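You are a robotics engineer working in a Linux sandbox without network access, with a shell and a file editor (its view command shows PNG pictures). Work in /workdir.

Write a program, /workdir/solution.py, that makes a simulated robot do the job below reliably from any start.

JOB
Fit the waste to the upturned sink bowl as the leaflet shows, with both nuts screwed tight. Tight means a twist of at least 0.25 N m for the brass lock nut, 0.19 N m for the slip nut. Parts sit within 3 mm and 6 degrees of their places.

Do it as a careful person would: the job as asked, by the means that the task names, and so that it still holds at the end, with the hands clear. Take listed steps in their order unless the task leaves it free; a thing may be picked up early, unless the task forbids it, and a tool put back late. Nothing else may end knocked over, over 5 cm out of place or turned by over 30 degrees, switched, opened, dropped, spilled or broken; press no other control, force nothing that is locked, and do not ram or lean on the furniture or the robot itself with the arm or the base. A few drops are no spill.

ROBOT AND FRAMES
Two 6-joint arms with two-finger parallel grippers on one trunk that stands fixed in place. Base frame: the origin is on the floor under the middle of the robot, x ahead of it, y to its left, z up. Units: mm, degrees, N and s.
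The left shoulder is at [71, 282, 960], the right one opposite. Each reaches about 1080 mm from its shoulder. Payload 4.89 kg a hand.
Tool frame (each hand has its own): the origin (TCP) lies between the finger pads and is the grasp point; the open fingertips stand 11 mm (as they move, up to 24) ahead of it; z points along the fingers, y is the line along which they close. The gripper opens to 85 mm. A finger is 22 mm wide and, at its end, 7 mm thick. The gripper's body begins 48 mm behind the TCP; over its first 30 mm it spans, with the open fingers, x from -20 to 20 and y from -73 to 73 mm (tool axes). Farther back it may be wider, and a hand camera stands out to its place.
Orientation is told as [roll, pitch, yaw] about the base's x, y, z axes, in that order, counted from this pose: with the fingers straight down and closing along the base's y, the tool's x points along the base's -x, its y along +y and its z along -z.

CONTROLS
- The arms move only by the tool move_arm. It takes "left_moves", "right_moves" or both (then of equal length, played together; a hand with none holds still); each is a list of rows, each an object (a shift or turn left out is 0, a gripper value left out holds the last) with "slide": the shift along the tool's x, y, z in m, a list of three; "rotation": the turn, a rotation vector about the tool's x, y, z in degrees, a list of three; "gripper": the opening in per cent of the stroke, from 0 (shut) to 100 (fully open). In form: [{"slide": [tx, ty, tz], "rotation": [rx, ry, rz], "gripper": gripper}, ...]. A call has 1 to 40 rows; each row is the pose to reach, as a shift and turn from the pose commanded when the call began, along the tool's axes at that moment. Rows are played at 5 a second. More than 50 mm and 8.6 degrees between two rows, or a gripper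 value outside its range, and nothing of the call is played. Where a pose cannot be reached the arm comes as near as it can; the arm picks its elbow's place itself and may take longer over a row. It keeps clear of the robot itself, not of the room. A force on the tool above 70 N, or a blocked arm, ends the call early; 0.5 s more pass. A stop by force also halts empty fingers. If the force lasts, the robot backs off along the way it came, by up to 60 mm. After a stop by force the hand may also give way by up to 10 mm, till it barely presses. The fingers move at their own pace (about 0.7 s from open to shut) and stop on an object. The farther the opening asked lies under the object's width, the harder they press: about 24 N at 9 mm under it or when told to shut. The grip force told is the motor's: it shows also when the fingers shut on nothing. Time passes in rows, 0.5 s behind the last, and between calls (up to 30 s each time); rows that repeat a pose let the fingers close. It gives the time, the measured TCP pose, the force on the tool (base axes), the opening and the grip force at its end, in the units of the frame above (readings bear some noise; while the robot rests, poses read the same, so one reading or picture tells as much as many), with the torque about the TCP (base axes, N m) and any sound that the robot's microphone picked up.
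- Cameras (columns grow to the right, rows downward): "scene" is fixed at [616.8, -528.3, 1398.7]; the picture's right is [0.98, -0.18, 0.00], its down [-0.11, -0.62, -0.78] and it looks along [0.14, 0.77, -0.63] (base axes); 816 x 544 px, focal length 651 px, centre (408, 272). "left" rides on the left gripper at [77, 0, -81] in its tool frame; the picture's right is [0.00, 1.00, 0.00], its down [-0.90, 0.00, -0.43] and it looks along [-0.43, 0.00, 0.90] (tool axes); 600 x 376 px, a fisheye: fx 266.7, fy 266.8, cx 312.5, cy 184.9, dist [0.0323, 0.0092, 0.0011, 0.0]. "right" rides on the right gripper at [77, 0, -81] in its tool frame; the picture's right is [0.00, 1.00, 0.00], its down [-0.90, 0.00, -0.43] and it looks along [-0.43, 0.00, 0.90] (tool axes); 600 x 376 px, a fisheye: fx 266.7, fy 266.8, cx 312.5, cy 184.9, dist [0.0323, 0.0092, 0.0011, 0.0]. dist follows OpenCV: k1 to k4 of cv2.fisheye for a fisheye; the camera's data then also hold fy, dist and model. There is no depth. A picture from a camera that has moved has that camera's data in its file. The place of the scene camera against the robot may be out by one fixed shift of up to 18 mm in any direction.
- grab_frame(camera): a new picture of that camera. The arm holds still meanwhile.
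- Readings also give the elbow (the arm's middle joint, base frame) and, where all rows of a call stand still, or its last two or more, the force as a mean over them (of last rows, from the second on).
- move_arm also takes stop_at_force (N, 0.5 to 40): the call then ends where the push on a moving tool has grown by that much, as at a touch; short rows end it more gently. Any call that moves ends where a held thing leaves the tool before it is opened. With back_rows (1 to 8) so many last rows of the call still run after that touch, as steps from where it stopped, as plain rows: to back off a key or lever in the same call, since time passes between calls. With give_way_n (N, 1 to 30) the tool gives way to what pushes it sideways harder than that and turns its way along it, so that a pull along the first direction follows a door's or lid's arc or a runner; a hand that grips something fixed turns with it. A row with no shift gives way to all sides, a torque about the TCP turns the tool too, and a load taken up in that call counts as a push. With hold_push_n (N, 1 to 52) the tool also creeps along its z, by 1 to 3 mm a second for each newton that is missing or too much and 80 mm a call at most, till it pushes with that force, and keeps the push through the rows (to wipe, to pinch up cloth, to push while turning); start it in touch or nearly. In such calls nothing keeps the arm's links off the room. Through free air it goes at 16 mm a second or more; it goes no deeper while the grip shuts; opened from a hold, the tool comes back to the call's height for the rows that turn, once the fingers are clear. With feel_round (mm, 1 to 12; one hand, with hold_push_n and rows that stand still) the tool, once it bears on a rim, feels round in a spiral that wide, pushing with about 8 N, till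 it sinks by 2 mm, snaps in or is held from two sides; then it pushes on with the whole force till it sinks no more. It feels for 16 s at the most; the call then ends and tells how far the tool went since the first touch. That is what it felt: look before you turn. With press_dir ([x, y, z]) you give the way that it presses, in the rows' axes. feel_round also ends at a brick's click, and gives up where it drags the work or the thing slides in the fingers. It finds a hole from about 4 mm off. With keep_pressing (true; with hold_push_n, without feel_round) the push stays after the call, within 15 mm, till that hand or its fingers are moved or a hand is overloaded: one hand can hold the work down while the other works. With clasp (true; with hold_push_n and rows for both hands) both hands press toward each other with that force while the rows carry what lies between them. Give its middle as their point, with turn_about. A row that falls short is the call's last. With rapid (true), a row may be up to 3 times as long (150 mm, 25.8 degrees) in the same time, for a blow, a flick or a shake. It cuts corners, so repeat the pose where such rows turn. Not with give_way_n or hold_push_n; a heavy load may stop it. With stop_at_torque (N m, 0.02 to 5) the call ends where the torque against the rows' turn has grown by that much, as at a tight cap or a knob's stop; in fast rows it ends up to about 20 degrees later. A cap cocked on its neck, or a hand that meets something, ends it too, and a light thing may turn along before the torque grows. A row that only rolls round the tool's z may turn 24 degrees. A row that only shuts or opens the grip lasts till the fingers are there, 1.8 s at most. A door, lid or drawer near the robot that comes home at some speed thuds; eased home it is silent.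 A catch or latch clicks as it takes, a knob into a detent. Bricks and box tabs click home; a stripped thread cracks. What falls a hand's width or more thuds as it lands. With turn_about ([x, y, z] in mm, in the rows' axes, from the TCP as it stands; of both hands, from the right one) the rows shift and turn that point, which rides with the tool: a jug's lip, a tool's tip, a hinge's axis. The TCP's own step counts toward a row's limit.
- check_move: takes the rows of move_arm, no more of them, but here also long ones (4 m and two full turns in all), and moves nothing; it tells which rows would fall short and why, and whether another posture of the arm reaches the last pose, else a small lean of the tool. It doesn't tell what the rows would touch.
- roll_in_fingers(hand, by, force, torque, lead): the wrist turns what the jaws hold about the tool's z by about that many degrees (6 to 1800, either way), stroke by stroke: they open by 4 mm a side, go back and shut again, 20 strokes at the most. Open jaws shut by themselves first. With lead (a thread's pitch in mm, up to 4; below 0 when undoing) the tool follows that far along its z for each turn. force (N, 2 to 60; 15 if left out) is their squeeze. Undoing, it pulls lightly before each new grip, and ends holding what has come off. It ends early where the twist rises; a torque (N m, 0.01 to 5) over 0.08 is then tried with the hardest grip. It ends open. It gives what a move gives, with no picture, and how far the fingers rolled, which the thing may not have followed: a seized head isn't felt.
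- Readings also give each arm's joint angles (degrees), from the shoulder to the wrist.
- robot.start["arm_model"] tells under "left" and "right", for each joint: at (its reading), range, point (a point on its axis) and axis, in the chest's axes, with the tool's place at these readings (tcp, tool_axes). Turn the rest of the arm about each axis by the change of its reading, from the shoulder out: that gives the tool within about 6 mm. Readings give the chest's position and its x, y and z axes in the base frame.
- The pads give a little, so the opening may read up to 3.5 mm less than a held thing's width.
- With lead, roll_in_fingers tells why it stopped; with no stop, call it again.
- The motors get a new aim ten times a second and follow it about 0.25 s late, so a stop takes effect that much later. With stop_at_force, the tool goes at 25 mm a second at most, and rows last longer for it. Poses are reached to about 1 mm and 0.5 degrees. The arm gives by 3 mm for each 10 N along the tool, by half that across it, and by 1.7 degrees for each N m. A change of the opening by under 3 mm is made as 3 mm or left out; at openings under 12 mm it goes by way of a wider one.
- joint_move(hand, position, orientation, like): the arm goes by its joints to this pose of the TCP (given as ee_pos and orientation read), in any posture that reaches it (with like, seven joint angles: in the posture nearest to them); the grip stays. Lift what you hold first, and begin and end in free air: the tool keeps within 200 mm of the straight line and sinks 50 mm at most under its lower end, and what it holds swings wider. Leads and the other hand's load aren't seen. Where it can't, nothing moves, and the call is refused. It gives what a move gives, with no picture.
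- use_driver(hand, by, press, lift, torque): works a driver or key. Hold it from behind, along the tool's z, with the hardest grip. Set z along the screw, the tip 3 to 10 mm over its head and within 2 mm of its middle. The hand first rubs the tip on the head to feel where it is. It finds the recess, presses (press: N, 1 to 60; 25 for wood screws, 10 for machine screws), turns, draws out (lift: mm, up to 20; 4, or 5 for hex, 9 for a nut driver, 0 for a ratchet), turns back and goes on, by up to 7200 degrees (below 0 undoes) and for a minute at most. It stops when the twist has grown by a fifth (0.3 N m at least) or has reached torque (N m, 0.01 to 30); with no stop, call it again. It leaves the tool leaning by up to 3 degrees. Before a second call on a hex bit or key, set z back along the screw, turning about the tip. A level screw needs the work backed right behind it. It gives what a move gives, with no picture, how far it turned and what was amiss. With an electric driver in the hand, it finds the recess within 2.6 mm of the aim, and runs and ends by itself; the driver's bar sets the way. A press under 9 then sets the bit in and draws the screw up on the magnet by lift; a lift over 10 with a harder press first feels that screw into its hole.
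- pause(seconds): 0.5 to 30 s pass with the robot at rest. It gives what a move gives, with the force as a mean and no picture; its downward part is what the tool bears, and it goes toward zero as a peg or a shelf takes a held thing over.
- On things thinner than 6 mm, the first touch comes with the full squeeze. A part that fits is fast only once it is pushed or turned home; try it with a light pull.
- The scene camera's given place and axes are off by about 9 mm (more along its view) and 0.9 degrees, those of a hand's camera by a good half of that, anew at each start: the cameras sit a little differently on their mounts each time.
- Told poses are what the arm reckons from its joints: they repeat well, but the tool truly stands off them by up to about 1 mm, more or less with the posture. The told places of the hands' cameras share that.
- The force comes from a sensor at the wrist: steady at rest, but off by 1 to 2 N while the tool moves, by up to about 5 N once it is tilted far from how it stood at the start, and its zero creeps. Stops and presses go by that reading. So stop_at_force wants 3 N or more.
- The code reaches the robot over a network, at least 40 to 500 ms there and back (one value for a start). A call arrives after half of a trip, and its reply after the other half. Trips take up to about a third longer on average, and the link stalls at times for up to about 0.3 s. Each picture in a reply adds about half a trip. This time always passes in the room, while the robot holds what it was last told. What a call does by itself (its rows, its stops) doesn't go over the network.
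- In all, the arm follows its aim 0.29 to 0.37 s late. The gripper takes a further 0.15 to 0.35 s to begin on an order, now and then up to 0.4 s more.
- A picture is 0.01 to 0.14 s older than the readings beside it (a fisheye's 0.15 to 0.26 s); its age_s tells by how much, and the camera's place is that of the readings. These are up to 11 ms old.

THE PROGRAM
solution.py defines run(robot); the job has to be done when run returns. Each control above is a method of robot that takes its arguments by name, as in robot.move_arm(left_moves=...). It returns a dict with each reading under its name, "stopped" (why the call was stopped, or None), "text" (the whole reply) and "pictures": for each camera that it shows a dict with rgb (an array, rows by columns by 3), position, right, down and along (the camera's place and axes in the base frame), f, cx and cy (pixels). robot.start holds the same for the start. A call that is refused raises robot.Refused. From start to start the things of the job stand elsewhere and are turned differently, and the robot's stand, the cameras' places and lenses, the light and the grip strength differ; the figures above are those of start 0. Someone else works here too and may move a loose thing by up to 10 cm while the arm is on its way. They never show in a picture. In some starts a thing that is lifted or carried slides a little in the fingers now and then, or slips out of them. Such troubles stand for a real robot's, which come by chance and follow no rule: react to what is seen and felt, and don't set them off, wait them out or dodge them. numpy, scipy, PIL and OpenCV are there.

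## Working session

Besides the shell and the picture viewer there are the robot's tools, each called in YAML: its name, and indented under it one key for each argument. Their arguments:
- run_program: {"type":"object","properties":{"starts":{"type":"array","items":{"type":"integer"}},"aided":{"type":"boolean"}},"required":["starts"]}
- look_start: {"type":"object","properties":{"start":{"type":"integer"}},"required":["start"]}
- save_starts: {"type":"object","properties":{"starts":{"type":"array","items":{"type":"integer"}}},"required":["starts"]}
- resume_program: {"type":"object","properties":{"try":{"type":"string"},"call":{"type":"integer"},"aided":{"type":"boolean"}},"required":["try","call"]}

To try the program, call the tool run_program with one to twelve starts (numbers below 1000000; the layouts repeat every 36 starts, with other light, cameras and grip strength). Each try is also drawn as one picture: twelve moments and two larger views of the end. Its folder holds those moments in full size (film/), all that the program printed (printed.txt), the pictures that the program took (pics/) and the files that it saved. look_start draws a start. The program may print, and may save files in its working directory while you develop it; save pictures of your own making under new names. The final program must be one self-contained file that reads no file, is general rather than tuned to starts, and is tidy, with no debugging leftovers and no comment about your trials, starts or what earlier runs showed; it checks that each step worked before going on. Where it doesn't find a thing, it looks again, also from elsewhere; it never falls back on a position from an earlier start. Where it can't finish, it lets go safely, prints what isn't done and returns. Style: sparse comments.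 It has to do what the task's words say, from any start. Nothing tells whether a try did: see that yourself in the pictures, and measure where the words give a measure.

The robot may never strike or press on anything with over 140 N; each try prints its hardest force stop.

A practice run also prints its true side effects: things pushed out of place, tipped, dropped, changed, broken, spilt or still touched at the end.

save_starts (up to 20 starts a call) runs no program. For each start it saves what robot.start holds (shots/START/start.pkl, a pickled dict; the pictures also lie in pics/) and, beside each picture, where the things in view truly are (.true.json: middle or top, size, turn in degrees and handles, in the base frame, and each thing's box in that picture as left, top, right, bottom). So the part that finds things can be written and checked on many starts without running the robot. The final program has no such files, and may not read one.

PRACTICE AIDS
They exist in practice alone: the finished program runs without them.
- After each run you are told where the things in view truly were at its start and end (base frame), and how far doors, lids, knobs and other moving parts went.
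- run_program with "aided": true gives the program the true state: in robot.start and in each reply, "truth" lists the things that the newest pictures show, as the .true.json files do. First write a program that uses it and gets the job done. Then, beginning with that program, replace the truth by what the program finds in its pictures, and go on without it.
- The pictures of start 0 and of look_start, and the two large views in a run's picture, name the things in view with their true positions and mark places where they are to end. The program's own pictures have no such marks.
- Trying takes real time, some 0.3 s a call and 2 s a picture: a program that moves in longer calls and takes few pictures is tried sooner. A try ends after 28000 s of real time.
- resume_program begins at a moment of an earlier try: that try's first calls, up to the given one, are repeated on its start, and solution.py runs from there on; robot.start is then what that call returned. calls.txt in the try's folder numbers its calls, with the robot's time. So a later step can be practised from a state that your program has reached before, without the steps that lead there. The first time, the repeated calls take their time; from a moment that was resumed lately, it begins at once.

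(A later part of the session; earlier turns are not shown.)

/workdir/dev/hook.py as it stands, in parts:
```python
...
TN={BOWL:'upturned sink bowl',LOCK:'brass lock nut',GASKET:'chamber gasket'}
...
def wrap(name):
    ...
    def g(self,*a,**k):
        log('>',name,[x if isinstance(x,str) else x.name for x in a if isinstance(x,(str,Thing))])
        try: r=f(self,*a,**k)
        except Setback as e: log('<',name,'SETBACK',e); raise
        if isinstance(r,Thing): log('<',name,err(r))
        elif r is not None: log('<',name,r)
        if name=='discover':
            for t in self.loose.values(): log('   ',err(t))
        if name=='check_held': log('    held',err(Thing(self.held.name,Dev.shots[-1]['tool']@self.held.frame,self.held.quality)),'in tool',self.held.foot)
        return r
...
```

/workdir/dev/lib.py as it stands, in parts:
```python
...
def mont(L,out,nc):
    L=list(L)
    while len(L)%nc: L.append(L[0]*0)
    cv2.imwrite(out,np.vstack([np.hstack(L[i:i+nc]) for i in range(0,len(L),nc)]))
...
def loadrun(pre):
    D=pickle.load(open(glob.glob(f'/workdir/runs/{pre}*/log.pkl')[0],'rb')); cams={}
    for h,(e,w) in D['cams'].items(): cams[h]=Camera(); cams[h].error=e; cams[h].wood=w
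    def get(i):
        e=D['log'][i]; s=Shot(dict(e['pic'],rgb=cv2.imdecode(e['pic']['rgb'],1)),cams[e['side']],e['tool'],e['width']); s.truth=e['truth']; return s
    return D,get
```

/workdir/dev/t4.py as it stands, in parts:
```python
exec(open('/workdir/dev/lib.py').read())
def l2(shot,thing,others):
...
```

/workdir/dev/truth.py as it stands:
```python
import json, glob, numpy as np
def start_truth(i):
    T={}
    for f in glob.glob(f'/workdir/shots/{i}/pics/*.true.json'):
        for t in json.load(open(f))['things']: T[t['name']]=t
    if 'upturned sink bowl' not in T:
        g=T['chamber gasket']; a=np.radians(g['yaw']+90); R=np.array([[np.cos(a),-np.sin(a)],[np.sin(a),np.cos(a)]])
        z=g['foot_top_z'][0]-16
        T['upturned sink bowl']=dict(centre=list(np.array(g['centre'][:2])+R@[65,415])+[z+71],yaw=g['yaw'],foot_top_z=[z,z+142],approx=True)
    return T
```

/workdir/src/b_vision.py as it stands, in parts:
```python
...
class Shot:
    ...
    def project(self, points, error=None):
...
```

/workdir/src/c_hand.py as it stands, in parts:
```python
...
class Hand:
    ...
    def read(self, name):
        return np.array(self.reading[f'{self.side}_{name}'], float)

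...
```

```bash
cd /workdir; grep -v '    \. ' $(ls -d runs/*/ | tail -1)dev.txt | cut -c1-330
```

```text
[0 0s p0] > survey []
[0 0s p0] > find_bowl []
[0 0s p2] > spot_bowl []
[0 0s p2] < spot_bowl sink bowl q0.84 foot [783.58 -34.52 714.41] tilt 0.0 | err [ -4.4  -9.5 -15.6] true z 730 tilt 0 yaw -96
[0 0s p2] < find_bowl sink bowl q0.84 foot [783.58 -34.52 714.41] tilt 0.0 | err [ -4.4  -9.5 -15.6] true z 730 tilt 0 yaw -96
[7 19s p5] > spot_bowl []
[7 19s p5] < spot_bowl sink bowl q0.92 foot [788.38 -23.58 730.21] tilt 0.0 | err [0.4 1.4 0.2] true z 730 tilt 0 yaw -96
[14 40s p8] > spot_bowl []
[14 40s p8] < spot_bowl sink bowl q0.89 foot [788.22 -24.55 730.77] tilt 0.0 | err [0.2 0.5 0.8] true z 730 tilt 0 yaw -96
[14 40s p8] > discover []
[14 40s p8]     green gasket q0.94 foot [ 680.38 -428.21  731.26] tilt 0.0 | err [ 0.4  2.8 -6.7] true z 746 tilt 0 yaw -96
[14 40s p8]     slip nut q0.94 foot [ 636.71 -266.7   731.64] tilt 0.0 | err [0.7 1.3 1.1] true z 730 tilt 0 yaw -129
[14 40s p8]     lock nut q0.92 foot [ 679.86 -187.74  732.06] tilt 0.0 | err [-0.1  1.3  2.1] true z 730 tilt 0 yaw -89
[14 40s p8]     fibre ring q0.90 foot [863.15 180.83 746.38] tilt 0.0 | err [0.1 0.8 0.4] true z 746 tilt 0 yaw -97
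[14 40s p8]     pressure cup q0.90 foot [ 917.94 -327.63  731.71] tilt 0.0 | err [-1.1  1.4  1.2] true z 730 tilt 0 yaw -97
[14 40s p8]     rubber seal q0.85 foot [719.61 196.41 746.83] tilt 0.0 | err [-0.4  0.4  0.8] true z 746 tilt 0 yaw -97
[14 40s p8]     tail pipe q0.84 foot [ 716.4  -288.02  730.57] tilt 0.0 | err [0.4 1.  0.1] true z 730 tilt 0 yaw -143
[14 40s p8]     flanged washer q0.80 foot [634.42 -20.04 730.42] tilt 0.0 | err [ 0.4 -0.  -0.3] true z 730 tilt 0 yaw 70
[14 40s p8]     splash guard q0.72 foot [ 832.2  -436.59  731.34] tilt 0.0 | err [-1.8 10.4 -6.7] true z 746 tilt 0 yaw -96
[14 40s p8] > fit ['rubber seal']
[14 40s p8] > pick ['rubber seal']
[14 40s p8] > choose_grasp ['rubber seal']
[14 40s p8] < choose_grasp (<<run_path>.Hand object at 0x7f957294bed0>, np.float64(-18.709987505372784), 0, 1)
[14 40s p8] > locate_bowl []
[18 69s p10] < locate_bowl [<<run_path>.Shot object at 0x7f956ebda550>, <<run_path>.Shot object at 0x7f9580397980>]
[20 73s p11]     note rubber seal q0.88 foot [719.95 196.8  746.35] tilt 0.0 | err [-0.1  0.8  0.4] true z 746 tilt 0 yaw -97;
[23 78s p12]     note rubber seal q0.85 foot [720.24 196.41 746.31] tilt 0.0 | err [0.2 0.4 0.3] true z 746 tilt 0 yaw -97;
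[25 81s p13]     note rubber seal q0.90 foot [720.23 196.55 746.58] tilt 0.0 | err [0.2 0.6 0.6] true z 746 tilt 0 yaw -97;
[27 86s p13] > place ['rubber seal']
[28 91s p13] > check_held []
[29 91s p14]     note rubber seal q0.88 foot [787.87 -23.8  893.66] tilt 0.2 | err [-0.1  0.2  0.7] true z 893 tilt 0 yaw -109; rubber seal q0.89 foot [787.86 -23.74 893.79] tilt 0.2 | err [-0.2  0.3  0.8] true z 893 tilt 0 yaw -109; [-0.12  0.59 -0.  ] [-0.17  0.63  0.13]
[29 91s p14]     note sink bowl q0.84 foot [788.07 -24.51 731.24] tilt 0.0 | err [0.1 0.5 1.2] true z 730 tilt 0 yaw -96; [0.13 0.18 0.  ]
[29 91s p14]     held rubber seal q0.88 foot [787.87 -23.8  893.66] tilt 0.2 | err [-0.1  0.2  0.7] true z 893 tilt 0 yaw -109 in tool [ -0.3  -48.91  21.47]
[32 100s p14]     note 105.39212718569013
[35 110s p14] > inspect ['rubber seal']
[35 110s p14] > locate_bowl []
[39 120s p16] < locate_bowl [<<run_path>.Shot object at 0x7f956e9a44d0>, <<run_path>.Shot object at 0x7f956e9a4710>]
[39 120s p16] < inspect rubber seal q0.73 foot [787.69 -23.19 814.65] tilt 4.0 | err [-0.2  0.9  0.6] true z 811 tilt 3 yaw -110
[39 120s p16] > press_ring ['rubber seal']
[75 227s p16] > inspect ['rubber seal']
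[75 227s p16] > locate_bowl []
[79 236s p18] < locate_bowl [<<run_path>.Shot object at 0x7f956ebd3540>, <<run_path>.Shot object at 0x7f956ebd3490>]
[79 236s p18] < inspect rubber seal q0.91 foot [788.19 -23.54 795.76] tilt 2.5 | err [0.2 0.5 0.8] true z 794 tilt 1 yaw -109
[79 236s p18] > fit ['fibre ring']
[79 236s p18] > pick ['fibre ring']
[79 236s p18] > choose_grasp ['fibre ring']
[79 236s p18] < choose_grasp (<<run_path>.Hand object at 0x7f957294bed0>, np.float64(-16.5701573358263), 0, 1)
[80 242s p18] > locate_bowl []
[84 253s p20] < locate_bowl [<<run_path>.Shot object at 0x7f956ec5c7d0>, <<run_path>.Shot object at 0x7f956ec5df90>]
[86 257s p21]     note fibre ring q0.95 foot [863.25 179.89 746.44] tilt 0.0 | err [ 0.3 -0.1  0.4] true z 746 tilt 0 yaw -97;
[89 262s p22]     note fibre ring q0.94 foot [863.41 180.14 746.42] tilt 0.0 | err [0.4 0.1 0.4] true z 746 tilt 0 yaw -97;
[91 265s p23]     note fibre ring q0.93 foot [863.34 179.9  746.54] tilt 0.0 | err [ 0.3 -0.1  0.5] true z 746 tilt 0 yaw -97;
[93 270s p23] > place ['fibre ring']
[94 275s p23] > check_held []
[95 275s p24]     note fibre ring q0.81 foot [788.68 -23.87 893.87] tilt 0.3 | err [ 0.7  0.1 -0.1] true z 893 tilt 0 yaw -111; fibre ring q0.82 foot [788.69 -23.7  894.17] tilt 0.2 | err [0.7 0.3 0.2] true z 893 tilt 0 yaw -111; [0.53 0.54 0.06] [0.45 0.69 0.35]
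[95 275s p24]     note sink bowl q0.92 foot [788.29 -24.58 730.95] tilt 0.0 | err [0.3 0.4 1. ] true z 730 tilt 0 yaw -96; [0.05 0.07 0.  ]
[95 275s p24]     held fibre ring q0.81 foot [788.68 -23.87 893.87] tilt 0.3 | err [ 0.7  0.1 -0.1] true z 893 tilt 0 yaw -111 in tool [ -0.46 -48.96  21.48]
[98 284s p24]     note 105.91661780566938
[100 288s p24] > inspect ['fibre ring']
[100 288s p24] > locate_bowl []
[104 296s p26] < locate_bowl [<<run_path>.Shot object at 0x7f956ec5df90>, <<run_path>.Shot object at 0x7f956ec5c7d0>]
[104 296s p26] < inspect fibre ring q0.92 foot [787.86 -24.8  801.33] tilt 1.3 | err [0.9 0.2 2.3] true z 798 tilt 1 yaw -111
[104 296s p26] < fit SETBACK the fibre ring is not home
[104 296s p26] Traceback (most recent call last):
  File "solution.py", line 1075, in run
    try: _run(Proxy(robot))
         ~~~~^^^^^^^^^^^^^^
  File "solution.py", line 1025, in run
    job.fit(name)
    ~~~~~~~^^^^^^
  File "solution.py", line 1058, in g
    try: r=f(self,*a,**k)
           ~^^^^^^^^^^^^^
  File "solution.py", line 1013, in fit
    raise Setback(f'the {name} is not home')
<run_path>.Setback: the fibre ring is not home

[104 296s p26] real 196 cpu 30
```

```bash
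cd /workdir && sed -i "s/        elif r is not None: log('<',name,r)/        elif name=='choose_grasp': log('<',name,r[0].side,np.array(r[1:]))\n        elif name=='locate_bowl': log('<',name,err(self.bowl))\n        elif r is not None: log('<',name,r)/" dev/hook.py && grep 'stop_at_force.: 14' runs/014*/dev.txt | cut -c1-200; grep -A7 '29 91s p14.*held' runs/014*/dev.txt | cut -c1-200 | tail -7; cat > dev/see.py <<'E'
exec(open('/workdir/dev/lib.py').read())
# see.py run size scale idx[:name] ... : crops round the true place of name
D,get=loadrun(sys.argv[1]); size,sc=int(sys.argv[2]),float(sys.argv[3]); L=[]
for a in sys.argv[4:]:
    i,*n=a.split(':'); s=get(int(i)); im=(255*(s.lens['rgb'][:,:,::-1]/255.)**.8).astype(np.uint8)
    if n:
        c=s.project(np.array(s.truth[TN[globals()[n[0]]]]['centre'])) if n[0] else (312,190)
        im=cv2.getRectSubPix(np.ascontiguousarray(im),(size,size),tuple(map(float,c)))
    im=cv2.resize(im[::-1,::-1],None,fx=sc,fy=sc,interpolation=cv2.INTER_CUBIC if sc>1 else cv2.INTER_AREA); cv2.putText(im,a,(3,14),0,.5,(0,255,255)); L.append(im)
mont(L,'v/a.jpg',min(len(L),max(1,1800//L[0].shape[1])))
E
python dev/see.py 014 220 2 14:SEAL 16:SEAL 17:SEAL 23:FIBRE 24:FIBRE 25:FIBRE 12:SEAL 22:FIBRE
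```

```text
[42 129s p16]     . r 6 {'stop_at_force': 14} [737.1, -50.7, 836.9] [0.1, -0.2, 28.7] F [-0.95, -0.73, 4.13] T [-0.05, -0.02, 0.0] w 0.0   
[46 140s p16]     . r 6 {'stop_at_force': 14} [833.4, -57.5, 836.0] [0.0, -0.1, 143.7] F [-0.04, -0.14, 2.97] T [-0.06, -0.01, 0.0] w 0.0   
[50 154s p16]     . r 6 {'stop_at_force': 14} [783.6, 34.0, 836.2] [0.0, -0.1, -86.3] F [-0.02, 0.61, 2.15] T [-0.02, -0.05, 0.01] w 0.0   
[54 165s p16]     . r 6 {'stop_at_force': 14} [737.1, -51.2, 829.6] [-0.1, -0.1, 28.6] F [-1.57, -1.03, 4.36] T [-0.04, -0.07, -0.02] w 0.0   
[58 176s p16]     . r 6 {'stop_at_force': 14} [833.3, -56.9, 828.5] [0.0, -0.2, 143.7] F [-0.38, -0.07, 3.04] T [-0.02, 0.01, -0.01] w 0.0   
[62 190s p16]     . r 6 {'stop_at_force': 14} [783.3, 34.0, 828.5] [-0.2, -0.1, -86.1] F [-0.46, 0.99, 2.23] T [-0.03, -0.08, 0.01] w 0.0   
[66 201s p16]     . r 6 {'stop_at_force': 14} [737.2, -50.6, 822.6] [0.0, -0.1, 28.5] F [-2.53, -0.98, 7.08] T [-0.03, -0.06, -0.02] w 0.0   
[70 212s p16]     . r 6 {'stop_at_force': 14} [833.4, -57.0, 822.8] [-0.2, 0.0, 143.6] F [-0.07, 0.15, 5.18] T [0.02, 0.04, 0.01] w 0.0   
[74 226s p16]     . r 6 {'stop_at_force': 14} [783.4, 33.8, 822.0] [-0.1, -0.1, -86.3] F [-1.04, 0.08, 5.11] T [-0.09, -0.07, -0.02] w 0.0   
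[30 94s p14]     . l 4  [812.9, 17.2, 899.1] [0.0, -0.1, -31.4] F [0.13, -0.28, -0.56] T [0.06, -0.01, -0.01] w 14.3   
[31 98s p14]     . l 17 {'stop_at_force': 3.5} [813.1, 17.4, 875.0] [0.0, -0.1, -31.4] F [0.49, 0.07, -0.64] T [0.0, 0.1, 0.01] w 14.3   
[32 100s p14]     . l 6 {'stop_at_force': 3.5} [813.3, 17.2, 858.1] [0.0, -0.1, -31.4] F [0.43, -0.12, -0.37] T [0.02, 0.02, 0.0] w 14.3   
[32 100s p14]     note 105.39212718569013
[33 103s p14]     . l 3  [813.3, 17.3, 858.1] [0.0, -0.1, -31.4] F [0.36, -0.11, -0.19] T [0.0, 0.06, -0.01] w 19.1   
[34 105s p14]     . l 5  [813.4, 17.2, 907.9] [0.0, -0.1, -31.4] F [0.42, -0.1, -0.54] T [0.03, 0.09, -0.02] w 19.1   
[35 110s p14]     . l 23  [390.0, 419.6, 1099.6] [0.0, 0.0, -0.2] F [-0.09, 0.53, -0.43] T [0.04, 0.06, -0.01] w 19.1   
```

View /workdir/v/a.jpg

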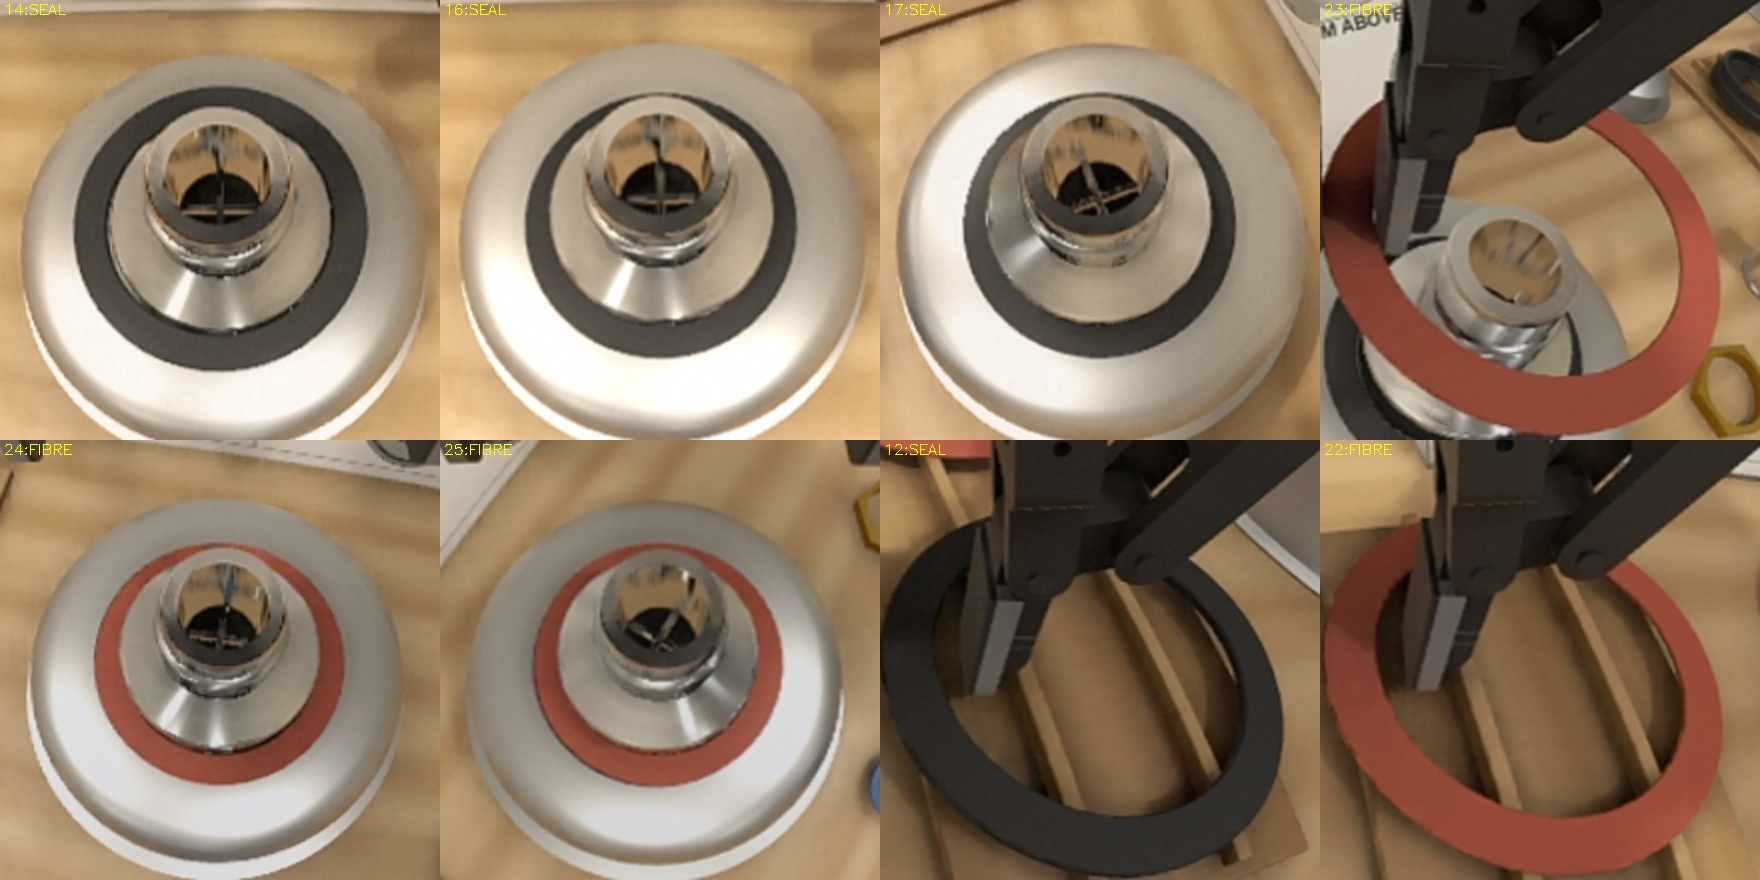

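```bash
cd /workdir && wc -l src/*.py && cat src/a_model.py
```

```text
  206 src/a_model.py
  263 src/b_vision.py
  124 src/c_hand.py
  432 src/d_job.py
 1025 total
"""Fits the waste to the upturned sink bowl and screws both nuts tight.

Lengths are in mm, angles in degrees. A pose is [x, y, z, roll, pitch, yaw]; a frame is its 4 x 4 matrix.
"""
from collections import namedtuple
from functools import lru_cache

import cv2
import numpy as np
from numpy.linalg import inv, norm
from scipy.spatial.transform import Rotation


# Frames

def frame(position=(0, 0, 0), axes=np.eye(3)):
    T = np.eye(4)
    T[:3, :3], T[:3, 3] = axes, position
    return T


def nudge(x):
    return frame(x[:3], cv2.Rodrigues(np.radians(x[3:6]))[0])


def apply(T, points):
    return np.asarray(points) @ T[:3, :3].T + T[:3, 3]


def tool_frame(pose):
    return frame(pose[:3], Rotation.from_euler('xyz', pose[3:], degrees=True).as_matrix() * [-1, 1, -1])


def tool_pose(T):
    return np.r_[T[:3, 3], Rotation.from_matrix(T[:3, :3] * [-1, 1, -1]).as_euler('xyz', degrees=True)]


def raised(pose, by):
    return pose + np.array([0, 0, by, 0, 0, 0])


def swung(pose, centre, angle):
    """The pose turned about the vertical through centre."""
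    position = centre + apply(nudge([0, 0, 0, 0, 0, angle]), pose[:3] - centre)
    return np.r_[position, pose[3:5], pose[5] + angle]


def heading(v):
    return np.degrees(np.arctan2(v[1], v[0]))


def toward(angle):
    return np.array([np.cos(np.radians(angle)), np.sin(np.radians(angle)), 0 * angle]).T


def wrapped(angle, period=360):
    return (angle + period / 2) % period - period / 2


def unit(v):
    return v / (norm(v, axis=-1, keepdims=True) + 1e-9)


# The parts

def circle(r, z):
    angle = np.linspace(0, 360, int(np.clip(2.4 * r, 48, 120)), endpoint=False)
    return np.c_[r * toward(angle) + [0, 0, z], toward(angle + 90)]


def hexagon(r, z):
    return np.array([np.r_[r * toward(a) + s * r * toward(a + 90) + [0, 0, z], toward(a + 90)]
                     for a in np.arange(30, 360, 60) for s in np.linspace(-.47, .47, 12)])


class Shape:
    """A body of revolution: half section (r, z), rims that show as edges, and a band (r, r, z) of known hue."""
    CELL, MARGIN = .5, 80

    def __init__(self, section, rims, band=None, hue=None, flats=()):
        self.section = np.array(section, float)
        self.radius, self.height = self.section.max(0)
        self.rims, self.band, self.hue, self.flats = rims, band, hue, flats
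        self.edges = np.vstack([circle(*rim) for rim in rims] + [hexagon(*rim) for rim in flats])
        self.skin = np.vstack([circle(*corner)[::4, :3] for corner in section])
        size = np.array([self.height + 2 * self.MARGIN, self.radius + self.MARGIN]) / self.CELL
        solid = np.zeros(size.astype(int), np.uint8)
        cv2.fillPoly(solid, [np.round((self.section + [0, self.MARGIN]) / self.CELL).astype(np.int32)], 1)
        outside, inside = (cv2.distanceTransform(m, cv2.DIST_L2, 5) for m in (1 - solid, solid))
        self.field = (outside - inside) * self.CELL

    def distance(self, points):
        rows, columns = self.field.shape
        r = np.hypot(points[..., 0], points[..., 1]) / self.CELL + .5
        z = (points[..., 2] + self.MARGIN) / self.CELL + .5
        return self.field[np.clip(z, 0, rows - 1).astype(int), np.clip(r, 0, columns - 1).astype(int)]


BOWL, SEAL, FIBRE, CUP = 'sink bowl', 'rubber seal', 'fibre ring', 'pressure cup'
LOCK, WASHER, PIPE, SLIP = 'lock nut', 'flanged washer', 'tail pipe', 'slip nut'
GASKET, GUARD = 'green gasket', 'splash guard'

# A hue is the span of (log brightness, log red/green, log blue/green), each counted from the bench's wood.
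WOOD = (-1, .5), (-.04, .06), (-.1, .06)
GREY = (-.9, .7), (-.28, -.1), (.2, .45)
WHITE = (-.3, .9), (-.27, -.12), (.22, .4)
BLACK = (-2.2, -.75), (-.3, -.1), (.22, .48)
RED = (-1.2, .1), (.4, .8), (0, .2)
BRASS = (-1.3, .4), (-.05, .2), (-1.5, -.3)
BLUE = (-1.6, .2), (-1.2, -.42), (.62, 1.1)
GREEN = (-1.2, .1), (-1.3, -.5), (-.2, 0)
SHAPES = {
    BOWL: Shape([(0, 0), (109.6, 0), (109.6, 2.9), (100, 3), (98, 45), (92, 58), (80, 64), (41.6, 64), (41.6, 88),
                 (23.8, 100), (23.8, 122), (20.3, 122), (20.3, 142), (14.5, 142), (14.5, 100), (0, 100)],
                [(109.6, 2.9), (41.6, 88), (20.3, 142), (14.5, 142)], (60, 84, 64), GREY),
    SEAL: Shape([(43.3, 0), (55.7, 0), (55.7, 4), (43.3, 4)],
                [(55.7, 4), (43.3, 4), (55.7, 0), (43.3, 0)], (46, 53, 4), BLACK),
    FIBRE: Shape([(43.3, 0), (55.7, 0), (55.7, 2), (43.3, 2)],
                 [(55.7, 2), (43.3, 2), (55.7, 0), (43.3, 0)], (46, 53, 2), RED),
    CUP: Shape([(43, 0), (53.8, 0), (53.8, 2.4), (45.4, 2.4), (45.4, 20), (28, 33), (28, 43), (24.3, 43), (24.3, 32),
                (43, 19)], [(53.8, 2.4), (45.4, 20), (28, 43), (24.3, 43), (53.8, 0)], (32, 44, 26), GREY),
    LOCK: Shape([(24, 0), (28, 0), (28, 3), (30, 10), (24, 10)], [(24, 10), (24, 0)], (25, 28, 10), BRASS,
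                flats=[(28, 10), (28, 0)]),
    WASHER: Shape([(12, 0), (14, 0), (14, 8.4), (20, 8.4), (20, 11.1), (14, 11.1), (14, 18.6), (12, 18.6)],
                  [(20, 11.1), (14, 18.6), (12, 18.6), (20, 8.4), (12, 0)], (15, 18, 12), BLUE),
    PIPE: Shape([(14.3, 0), (20, 0), (20, 2), (16, 2), (16, 65), (14.3, 65)], [(20, 2), (16, 65), (14.3, 65), (20, 0)]),
    SLIP: Shape([(21, 0), (25.6, 0), (25.6, 15), (24.1, 17), (16.4, 17), (16.4, 14), (21, 14)],
                [(16.4, 17), (16.4, 14), (25.4, 15.5), (25.6, 0)], (18, 23, 17), WHITE),
    GASKET: Shape([(0, 0), (66, 0), (66, 20), (0, 20)], [(66, 20), (56, 20)], (58, 64, 20), GREEN),
    GUARD: Shape([(0, 0), (46, 0), (46, 38), (0, 38)], [(46, 38), (46, 16)], (25, 42, 38), BLACK),
}

# width, opening: of the grip; low: the fingertips' height over the part's foot; aside: the grip's distance from its
# axis. The foot's height over the bench as the part meets the work (entry), is let go (rest) and is home (seat).
Part = namedtuple('Part', 'width opening low aside entry rest seat')
PARTS = {
    SEAL: Part(13.4, 28, -3.5, 49.5, 142, 106, 64),
    FIBRE: Part(13, 28, -3.5, 49.5, 142, 106, 68),
    CUP: Part(54, 70, 34, 0, 142, 70, 70),
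    LOCK: Part(56, 73, 1.5, 0, 142, 120, 113),
    WASHER: Part(27.5, 42, 12, 0, 142, 134, 134),
    PIPE: Part(32, 46, 40, 0, 153, 145, 145),
    SLIP: Part(52.8, 67, 1.5, 0, 210, 144, 133),
}
TWIST = {LOCK: .4, SLIP: .3}
PITCH, RAIL_HEIGHT = 2.3, 16


class Thing:
    def __init__(self, name, place, quality=0.):
        self.name, self.shape, self.frame, self.quality = name, SHAPES[name], place, quality

    @property
    def foot(self):
        return self.frame[:3, 3]

    @property
    def middle(self):
        return apply(self.frame, [0, 0, self.shape.height / 2])

    @property
    def top(self):
        return apply(self.frame, [0, 0, self.shape.height])

    @property
    def tilt(self):
        return np.degrees(np.arccos(np.clip(self.frame[2, 2], -1, 1)))

    def distance(self, points):
        return self.shape.distance((points - self.foot) @ self.frame[:3, :3])


# The gripper

def tip(width):
    """How far the fingertips stand ahead of the TCP."""
    return np.sqrt(57.5 ** 2 - (width / 2 - 5.6) ** 2) - 33


def prism(x0, x1, outline):
    outline = np.array(outline, float)
    loop = np.vstack([np.linspace(a, b, int(norm(b - a) / 7) + 1, endpoint=False)
                      for a, b in zip(outline, np.roll(outline, -1, 0))])
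    return np.vstack([np.c_[np.full(len(loop), x), loop] for x in np.linspace(x0, x1, 3)])


@lru_cache(None)
def gripper(width):
    """Surface points of the hand's convex pieces in the tool frame; the camera comes last."""
    y, z = width / 2, tip(width)
    knuckle = np.array([62 - .07 * (85 - width), -86 + .27 * (85 - width)])
    finger = [prism(-11, 11, [(y, z), (y + 7.5, z), (y + 14, z - 8), (y + 16, z - 38), (y, z - 38)]),
              prism(-13.5, 13.5, [(y + 1, z - 38), (y + 16, z - 32), (y + 31, z - 46), (y + 31, z - 58), (y + 1, z - 52)]),
              prism(-19.5, 19.5, [(y, z - 45), (y + 7, z - 38), (y + 14, z - 47), (22, -82), (5, -78)]),
              prism(-13.5, 13.5, [(y + 18, z - 50), (y + 24, z - 42), (y + 33, z - 47), knuckle + [11, 2], knuckle - [12, 8]])]
    palm = prism(-20, 20, [(-20, -48), (20, -48), (43, -78), (-43, -78)])
    camera = prism(55, 105, [(-25, -72), (25, -72), (25, -125), (-25, -125)])
    return finger + [piece * [1, -1, 1] for piece in finger] + [palm, camera]


def pad_edges(width):
    y, z, lines = width / 2 - .08, tip(width) - .68, []
    for a, b, count in (((-10.63, y, z - 30), (-10.63, y, z - 3), 20), ((-8.5, y, z), (7, y, z), 14),
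                        ((8.85, y + 1.5, z), (8.85, y + 5.5, z), 6)):
        lines.append(np.c_[np.linspace(a, b, count), np.tile(unit(np.subtract(b, a)), (count, 1))])
    return np.vstack(lines + [line * [1, -1, 1, -1, 1, -1] for line in lines])
```

```bash
cd /workdir && cat src/b_vision.py
```

```text
# Pictures

class Camera:
    """What is learnt about one camera: how it truly sits on its mount, and how it shows the bench's wood."""

    def __init__(self):
        self.error = np.zeros(6)
        self.wood = None


def told_frame(picture):
    axes = np.array([picture['right'], picture['down'], picture['along']]).T
    return frame(picture['position'], Rotation.from_matrix(axes).as_matrix())


def sample(image, pixels, how=cv2.INTER_LINEAR):
    grid = np.asarray(pixels, np.float32)
    values = cv2.remap(image, grid.reshape(-1, grid.shape[-2], 2), None, how)
    return values.reshape(grid.shape[:-1] + image.shape[2:])


def grain(image, floor):
    """Edge direction as a double-angle vector, whose length nears 1 on a clear edge."""
    gx, gy = (cv2.Sobel(image, cv2.CV_32F, *d, scale=1 / 8) for d in ((1, 0), (0, 1)))
    xx, yy, xy = (gx * gx).sum(2), (gy * gy).sum(2), (gx * gy).sum(2)
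    return np.dstack([xx - yy, 2 * xy]) / (xx + yy + floor ** 2)[..., None]


class Shot:
    def __init__(self, picture, camera, tool=None, width=None):
        self.lens, self.camera, self.tool, self.width = picture, camera, tool, width
        self.told = told_frame(picture)
        self.image = cv2.GaussianBlur(np.asarray(picture['rgb'], np.float32), (0, 0), .6)
        self.logs = np.log(self.image + 12)
        self.grain = grain(self.logs, .05)
        red, green, blue = np.log(cv2.GaussianBlur(self.image, (0, 0), .7) + 4).transpose(2, 0, 1)
        self.tones = np.dstack([(red + green + blue) / 3, red - green, blue - green])
        self.clear = self.unblocked()

    @property
    def frame(self):
        return self.told @ nudge(self.camera.error)

    @property
    def eye(self):
        return self.frame[:3, 3]

    def project(self, points, error=None):
        T, lens = self.frame if error is None else self.told @ nudge(error), self.lens
        local = (points - T[:3, 3]) @ T[:3, :3]
        if 'dist' in lens:
            radius = np.hypot(local[..., 0], local[..., 1]) + 1e-9
            angle = np.arctan2(radius, local[..., 2])
            scale = angle * np.polyval([*lens['dist'][::-1], 1], angle ** 2) / radius
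        else:
            scale = 1 / np.maximum(local[..., 2], 1)
        return local[..., :2] * scale[..., None] * [lens['f'], lens.get('fy', lens['f'])] + [lens['cx'], lens['cy']]

    def unblocked(self):
        mask = np.ones(self.image.shape[:2], np.uint8)
        if self.tool is not None:
            rows, columns = np.indices(mask.shape)
            mask[np.hypot(columns - self.lens['cx'], rows - self.lens['cy']) > 1.12 * self.lens['f']] = 0
            for piece in gripper(round(self.width))[:-1]:
                pixels = np.round(self.project(apply(self.tool, piece))).astype(np.int32)
                cv2.fillConvexPoly(mask, cv2.convexHull(pixels), 0)
        return cv2.erode(mask, np.ones((7, 7)), borderValue=0).astype(np.float32)

    def trace(self, edges, place, error=None):
        """Pixels and picture normals of the edge points of something at place."""
        points = apply(place, edges[:, :3])
        pixels = self.project(points, error)
        along = unit(self.project(points + .1 * edges[:, 3:] @ place[:3, :3].T, error) - pixels)
        return pixels, along[:, ::-1] * [1, -1]

    def sees(self, points, things):
        seen = sample(self.clear, self.project(points)) > .99
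        rays = unit(self.eye - points)
        steps = np.r_[1.5:30:1, 30:min(220, norm(self.eye - points, axis=1).min()):1.5]
        for thing in things:
            aside = norm(np.cross(thing.middle - points, rays), axis=1)
            near = seen & (aside < np.hypot(thing.shape.radius, thing.shape.height / 2))
            seen[near] = thing.distance(points[near, None] + steps[:, None] * rays[near, None]).min(1) > 0
        return seen

    def snap(self, pixels, normals, span, rising=False):
        """Moves each pixel along its normal onto the best edge within span."""
        t = np.arange(-span - 1, span + 1.01, .25)
        line = pixels[:, None] + t[:, None] * normals[:, None]
        along = (normals[:, ::-1] * [-1, 1])[:, None]
        profile = sum(sample(self.image, line + s * along, cv2.INTER_CUBIC) for s in (-1.5, 0, 1.5)) / 3
        step, t = profile[:, 4:] - profile[:, :-4], t[2:-2]
        slope = np.maximum(0, step.sum(2) / 1.7) if rising else norm(step, axis=2)
        mid = slope[:, 1:-1]
        peaks = mid * (mid >= slope[:, 2:]) * (mid > slope[:, :-2]) * np.exp(-(t[1:-1] / span) ** 2)
        best, each = peaks.argmax(1) + 1, np.arange(len(pixels))
        before, at, after = (slope[each, best + k] for k in (-1, 0, 1))
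        shift = t[best] + np.clip((before - after) / np.minimum(before - 2 * at + after, -1e-6), -1, 1) / 8
        return pixels + shift[:, None] * normals, peaks.max(1) > 4

    def hue_match(self, hue, pixels):
        low, high = np.array(hue, np.float32).T
        tones = sample(self.tones, pixels) - self.camera.wood
        miss = (tones - np.clip(tones, low, high)) / np.float32([.25, .08, .12])
        return np.exp(-(miss ** 2).sum(-1))


def adjust(terms, spread, spans):
    """Robust least squares that lays model edges onto picture edges; terms(x) lists what each picture should show."""
    spread = np.array(spread, float)
    axes, x = np.diag(spread)[spread > 0], np.zeros(np.count_nonzero(spread))
    for span in spans:
        targets = []
        for shot, edges, place, error, rising in terms(x @ axes):
            pixels, normals = shot.trace(edges, place, error)
            found, good = shot.snap(pixels, normals, span, rising)
            targets.append((found, normals * good[:, None]))

        def misses(x):
            return np.concatenate([((shot.project(apply(place, edges[:, :3]), error) - found) * normals).sum(1)
                                   for (shot, edges, place, error, _), (found, normals) in zip(terms(x @ axes), targets)])

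        miss, step = misses(x), 0 * x
        slopes = np.array([(misses(x + d) - miss) / 1e-3 for d in np.eye(len(x)) * 1e-3])
        for _ in range(8):
            weighted = slopes * 2 / (1 + ((miss + step @ slopes) / (.25 * span + .1)) ** 2) ** 2
            step = -np.linalg.solve(weighted @ slopes.T + np.eye(len(x)), weighted @ miss + x)
        x = x + step
    return x @ axes


def doubled(normals):
    x, y = normals.T
    return np.c_[x * x - y * y, 2 * x * y]


def agreement(shot, edges, place, shifts):
    """How well the picture's edges run along the model's, for each shift of the model."""
    found = sample(shot.grain, shot.project(apply(place, edges[:, :3]) + shifts[:, None]))
    return (found * doubled(shot.trace(edges, place)[1])).sum(2).mean(1)


def visible_edges(shot, thing, others=()):
    return thing.shape.edges[shot.sees(apply(thing.frame, thing.shape.edges[:, :3]), [thing, *others])]


def likeness(shot, thing, others=()):
    """From 0 to 1: how clearly the picture shows the thing at its place. None if too little of it is in view."""
    edges, shape = visible_edges(shot, thing, others), thing.shape
    if len(edges) < 40:
        return None
    pixels, normals = shot.trace(edges, thing.frame)
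    found, good = shot.snap(pixels, normals, 2.5)
    parallel = (sample(shot.grain, pixels) * doubled(normals)).sum(1)
    score = np.mean(good * np.clip(2 - norm(found - pixels, axis=1), 0, 1) * np.clip(2.5 * parallel - .3, 0, 1))
    if shape.hue and shot.camera.wood is not None:
        inner, outer, z = shape.band
        points = apply(thing.frame, circle((inner + outer) / 2, z)[:, :3])
        points = points[shot.sees(points, others)]
        if len(points):
            score *= min(1, shot.hue_match(shape.hue, shot.project(points)).mean() / .5)
    return score


def lattice(spans, step):
    lines = [np.arange(-int(span / step), int(span / step) + 1) * step for span in spans]
    return np.stack(np.meshgrid(*lines), -1).reshape(-1, len(spans))


def refine(shots, thing, spread, others=(), search=(0, 0, 0)):
    """Fits a thing to pictures. spread is the doubt in its place and tilt, search the span tried first (own axes)."""
    def views(place):
        pairs = [(shot, visible_edges(shot, Thing(thing.name, place), others)) for shot in shots]
        return [pair for pair in pairs if len(pair[1]) >= 40]

    shape, place = thing.shape, thing.frame
    if any(search):
        shifts = lattice(search, max(1, max(search) / 10)) @ place[:3, :3].T
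        spun = [place @ nudge([0, 0, 0, 0, 0, spin]) for spin in (np.arange(-30., 30, 6) if shape.flats else [0.])]
        scores = np.array([sum((agreement(*view, T, shifts) for view in views(T)), -1e-3 * norm(shifts, axis=1))
                           for T in spun])
        spin, shift = np.unravel_index(scores.argmax(), scores.shape)
        place = frame(shifts[shift]) @ spun[spin]
    seen, top = views(place), frame([0, 0, shape.height])
    if not seen:
        return Thing(thing.name, place)
    x = adjust(lambda x: [(*view, place @ top @ nudge(x) @ inv(top), None, False) for view in seen],
               [*spread, 5 if shape.flats else 0], (3, 3, 2, 2))
    found = Thing(thing.name, place @ top @ nudge(x) @ inv(top))
    scores = [likeness(shot, found, others) or 0 for shot, _ in seen]
    found.quality = np.average(scores, weights=[len(edges) for _, edges in seen])
    return found


class Plan:
    """A picture laid flat on a level plane, to search for things that stand upright on that plane."""

    def __init__(self, shot, centre, span, cell=1.5):
        self.shot, self.centre, self.cell, self.half = shot, np.array(centre, float), cell, int(span / cell)
        self.points = lattice([self.half, self.half, 0], 1).reshape(2 * self.half + 1, -1, 3) * cell + centre
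        self.pixels = shot.project(self.points)
        self.clear = sample(shot.clear, self.pixels)
        self.grain = grain(sample(shot.logs, self.pixels), .025 * cell) * self.clear[..., None]

    def ring_mean(self, field, inner, outer, z, weight=np.ones_like):
        eye = (self.shot.eye - self.centre) / self.cell
        scale = eye[2] / max(eye[2] - z / self.cell, .3 * eye[2])
        inner, outer = inner * scale / self.cell, outer * scale / self.cell
        y, x = np.indices([2 * int(outer) + 5] * 2) - (int(outer) + 2)
        r = np.hypot(x, y)
        kernel = np.clip(1.3 - abs(r - np.clip(r, inner, outer)), 0, 1)
        mean = cv2.filter2D(field, -1, kernel / kernel.sum() * weight(2 * np.arctan2(y, x)), borderType=cv2.BORDER_CONSTANT)
        warp = np.c_[scale * np.eye(2), (1 - scale) * (eye[:2] + self.half)]
        return cv2.warpAffine(mean, warp, mean.shape, flags=cv2.INTER_LINEAR | cv2.WARP_INVERSE_MAP)

    def guesses(self, name, count):
        shape, (straight, slanted) = SHAPES[name], cv2.split(self.grain)
        score = np.mean([self.ring_mean(straight, r, r, z, np.cos) + self.ring_mean(slanted, r, r, z, np.sin)
                         for r, z in shape.rims], 0)
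        if shape.hue and self.shot.camera.wood is not None:
            score = (score + .2) * self.ring_mean(self.shot.hue_match(shape.hue, self.pixels) * self.clear, *shape.band)
        score = score * (unit(self.shot.eye - self.points)[..., 2] > .4)
        for _ in range(count):
            _, best, _, (column, row) = cv2.minMaxLoc(score)
            if best > .08:
                yield Thing(name, frame(self.points[row, column]), best)
            cv2.circle(score, (column, row), int(12 / self.cell), 0, -1)


def calibrate(camera, shots, bowl=None):
    """Finds how a hand's camera sits on its mount from the finger pads' outlines, and then from the bowl as well."""
    doubt = np.array([4, 4, 8, .5, .5, .5])
    pads = [(s, pad_edges(s.width), s.tool) for s in shots]
    if bowl is None:
        def contrast(shot, edges, tool):
            pixels = shot.project(apply(tool, edges[:, :3]) - shifts[:, None] @ shot.told[:3, :3].T, np.zeros(6))
            normals, light = shot.trace(edges, tool)[1], shot.logs.mean(2)
            return np.clip(sample(light, pixels + 2 * normals) - sample(light, pixels - 2 * normals), -.4, .4).sum(1)

        shifts = lattice([14, 14, 14], 1) * [1, 1, 2]
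        camera.error = np.r_[shifts[sum(contrast(*pad) for pad in pads).argmax()], 0, 0, 0]
    first = camera.error
    views = [(s, visible_edges(s, bowl)) for s in shots] if bowl else []
    x = adjust(lambda x: [(*pad, first + x[:6], True) for pad in pads]
               + [(s, edges, frame(bowl.foot + x[6:]), first + x[:6], False) for s, edges in views if len(edges)],
               [*doubt, 5, 5, 5], (5, 4, 3, 2, 2))
    camera.error = first + x[:6]
    for shot in shots:
        shot.clear = shot.unblocked()
    return bowl and Thing(BOWL, frame(bowl.foot + x[6:]))


def wood_tone(shots, bowl):
    """The tone of the bench round the bowl."""
    points = apply(bowl.frame, np.vstack([circle(r, 0)[:, :3] for r in (122, 134, 146)]))
    tones = np.vstack([sample(s.tones, s.project(points))[s.sees(points, [bowl])] for s in shots])
    return np.median(tones, 0) if len(tones) else None


def quality(thing):
    return thing.quality
```

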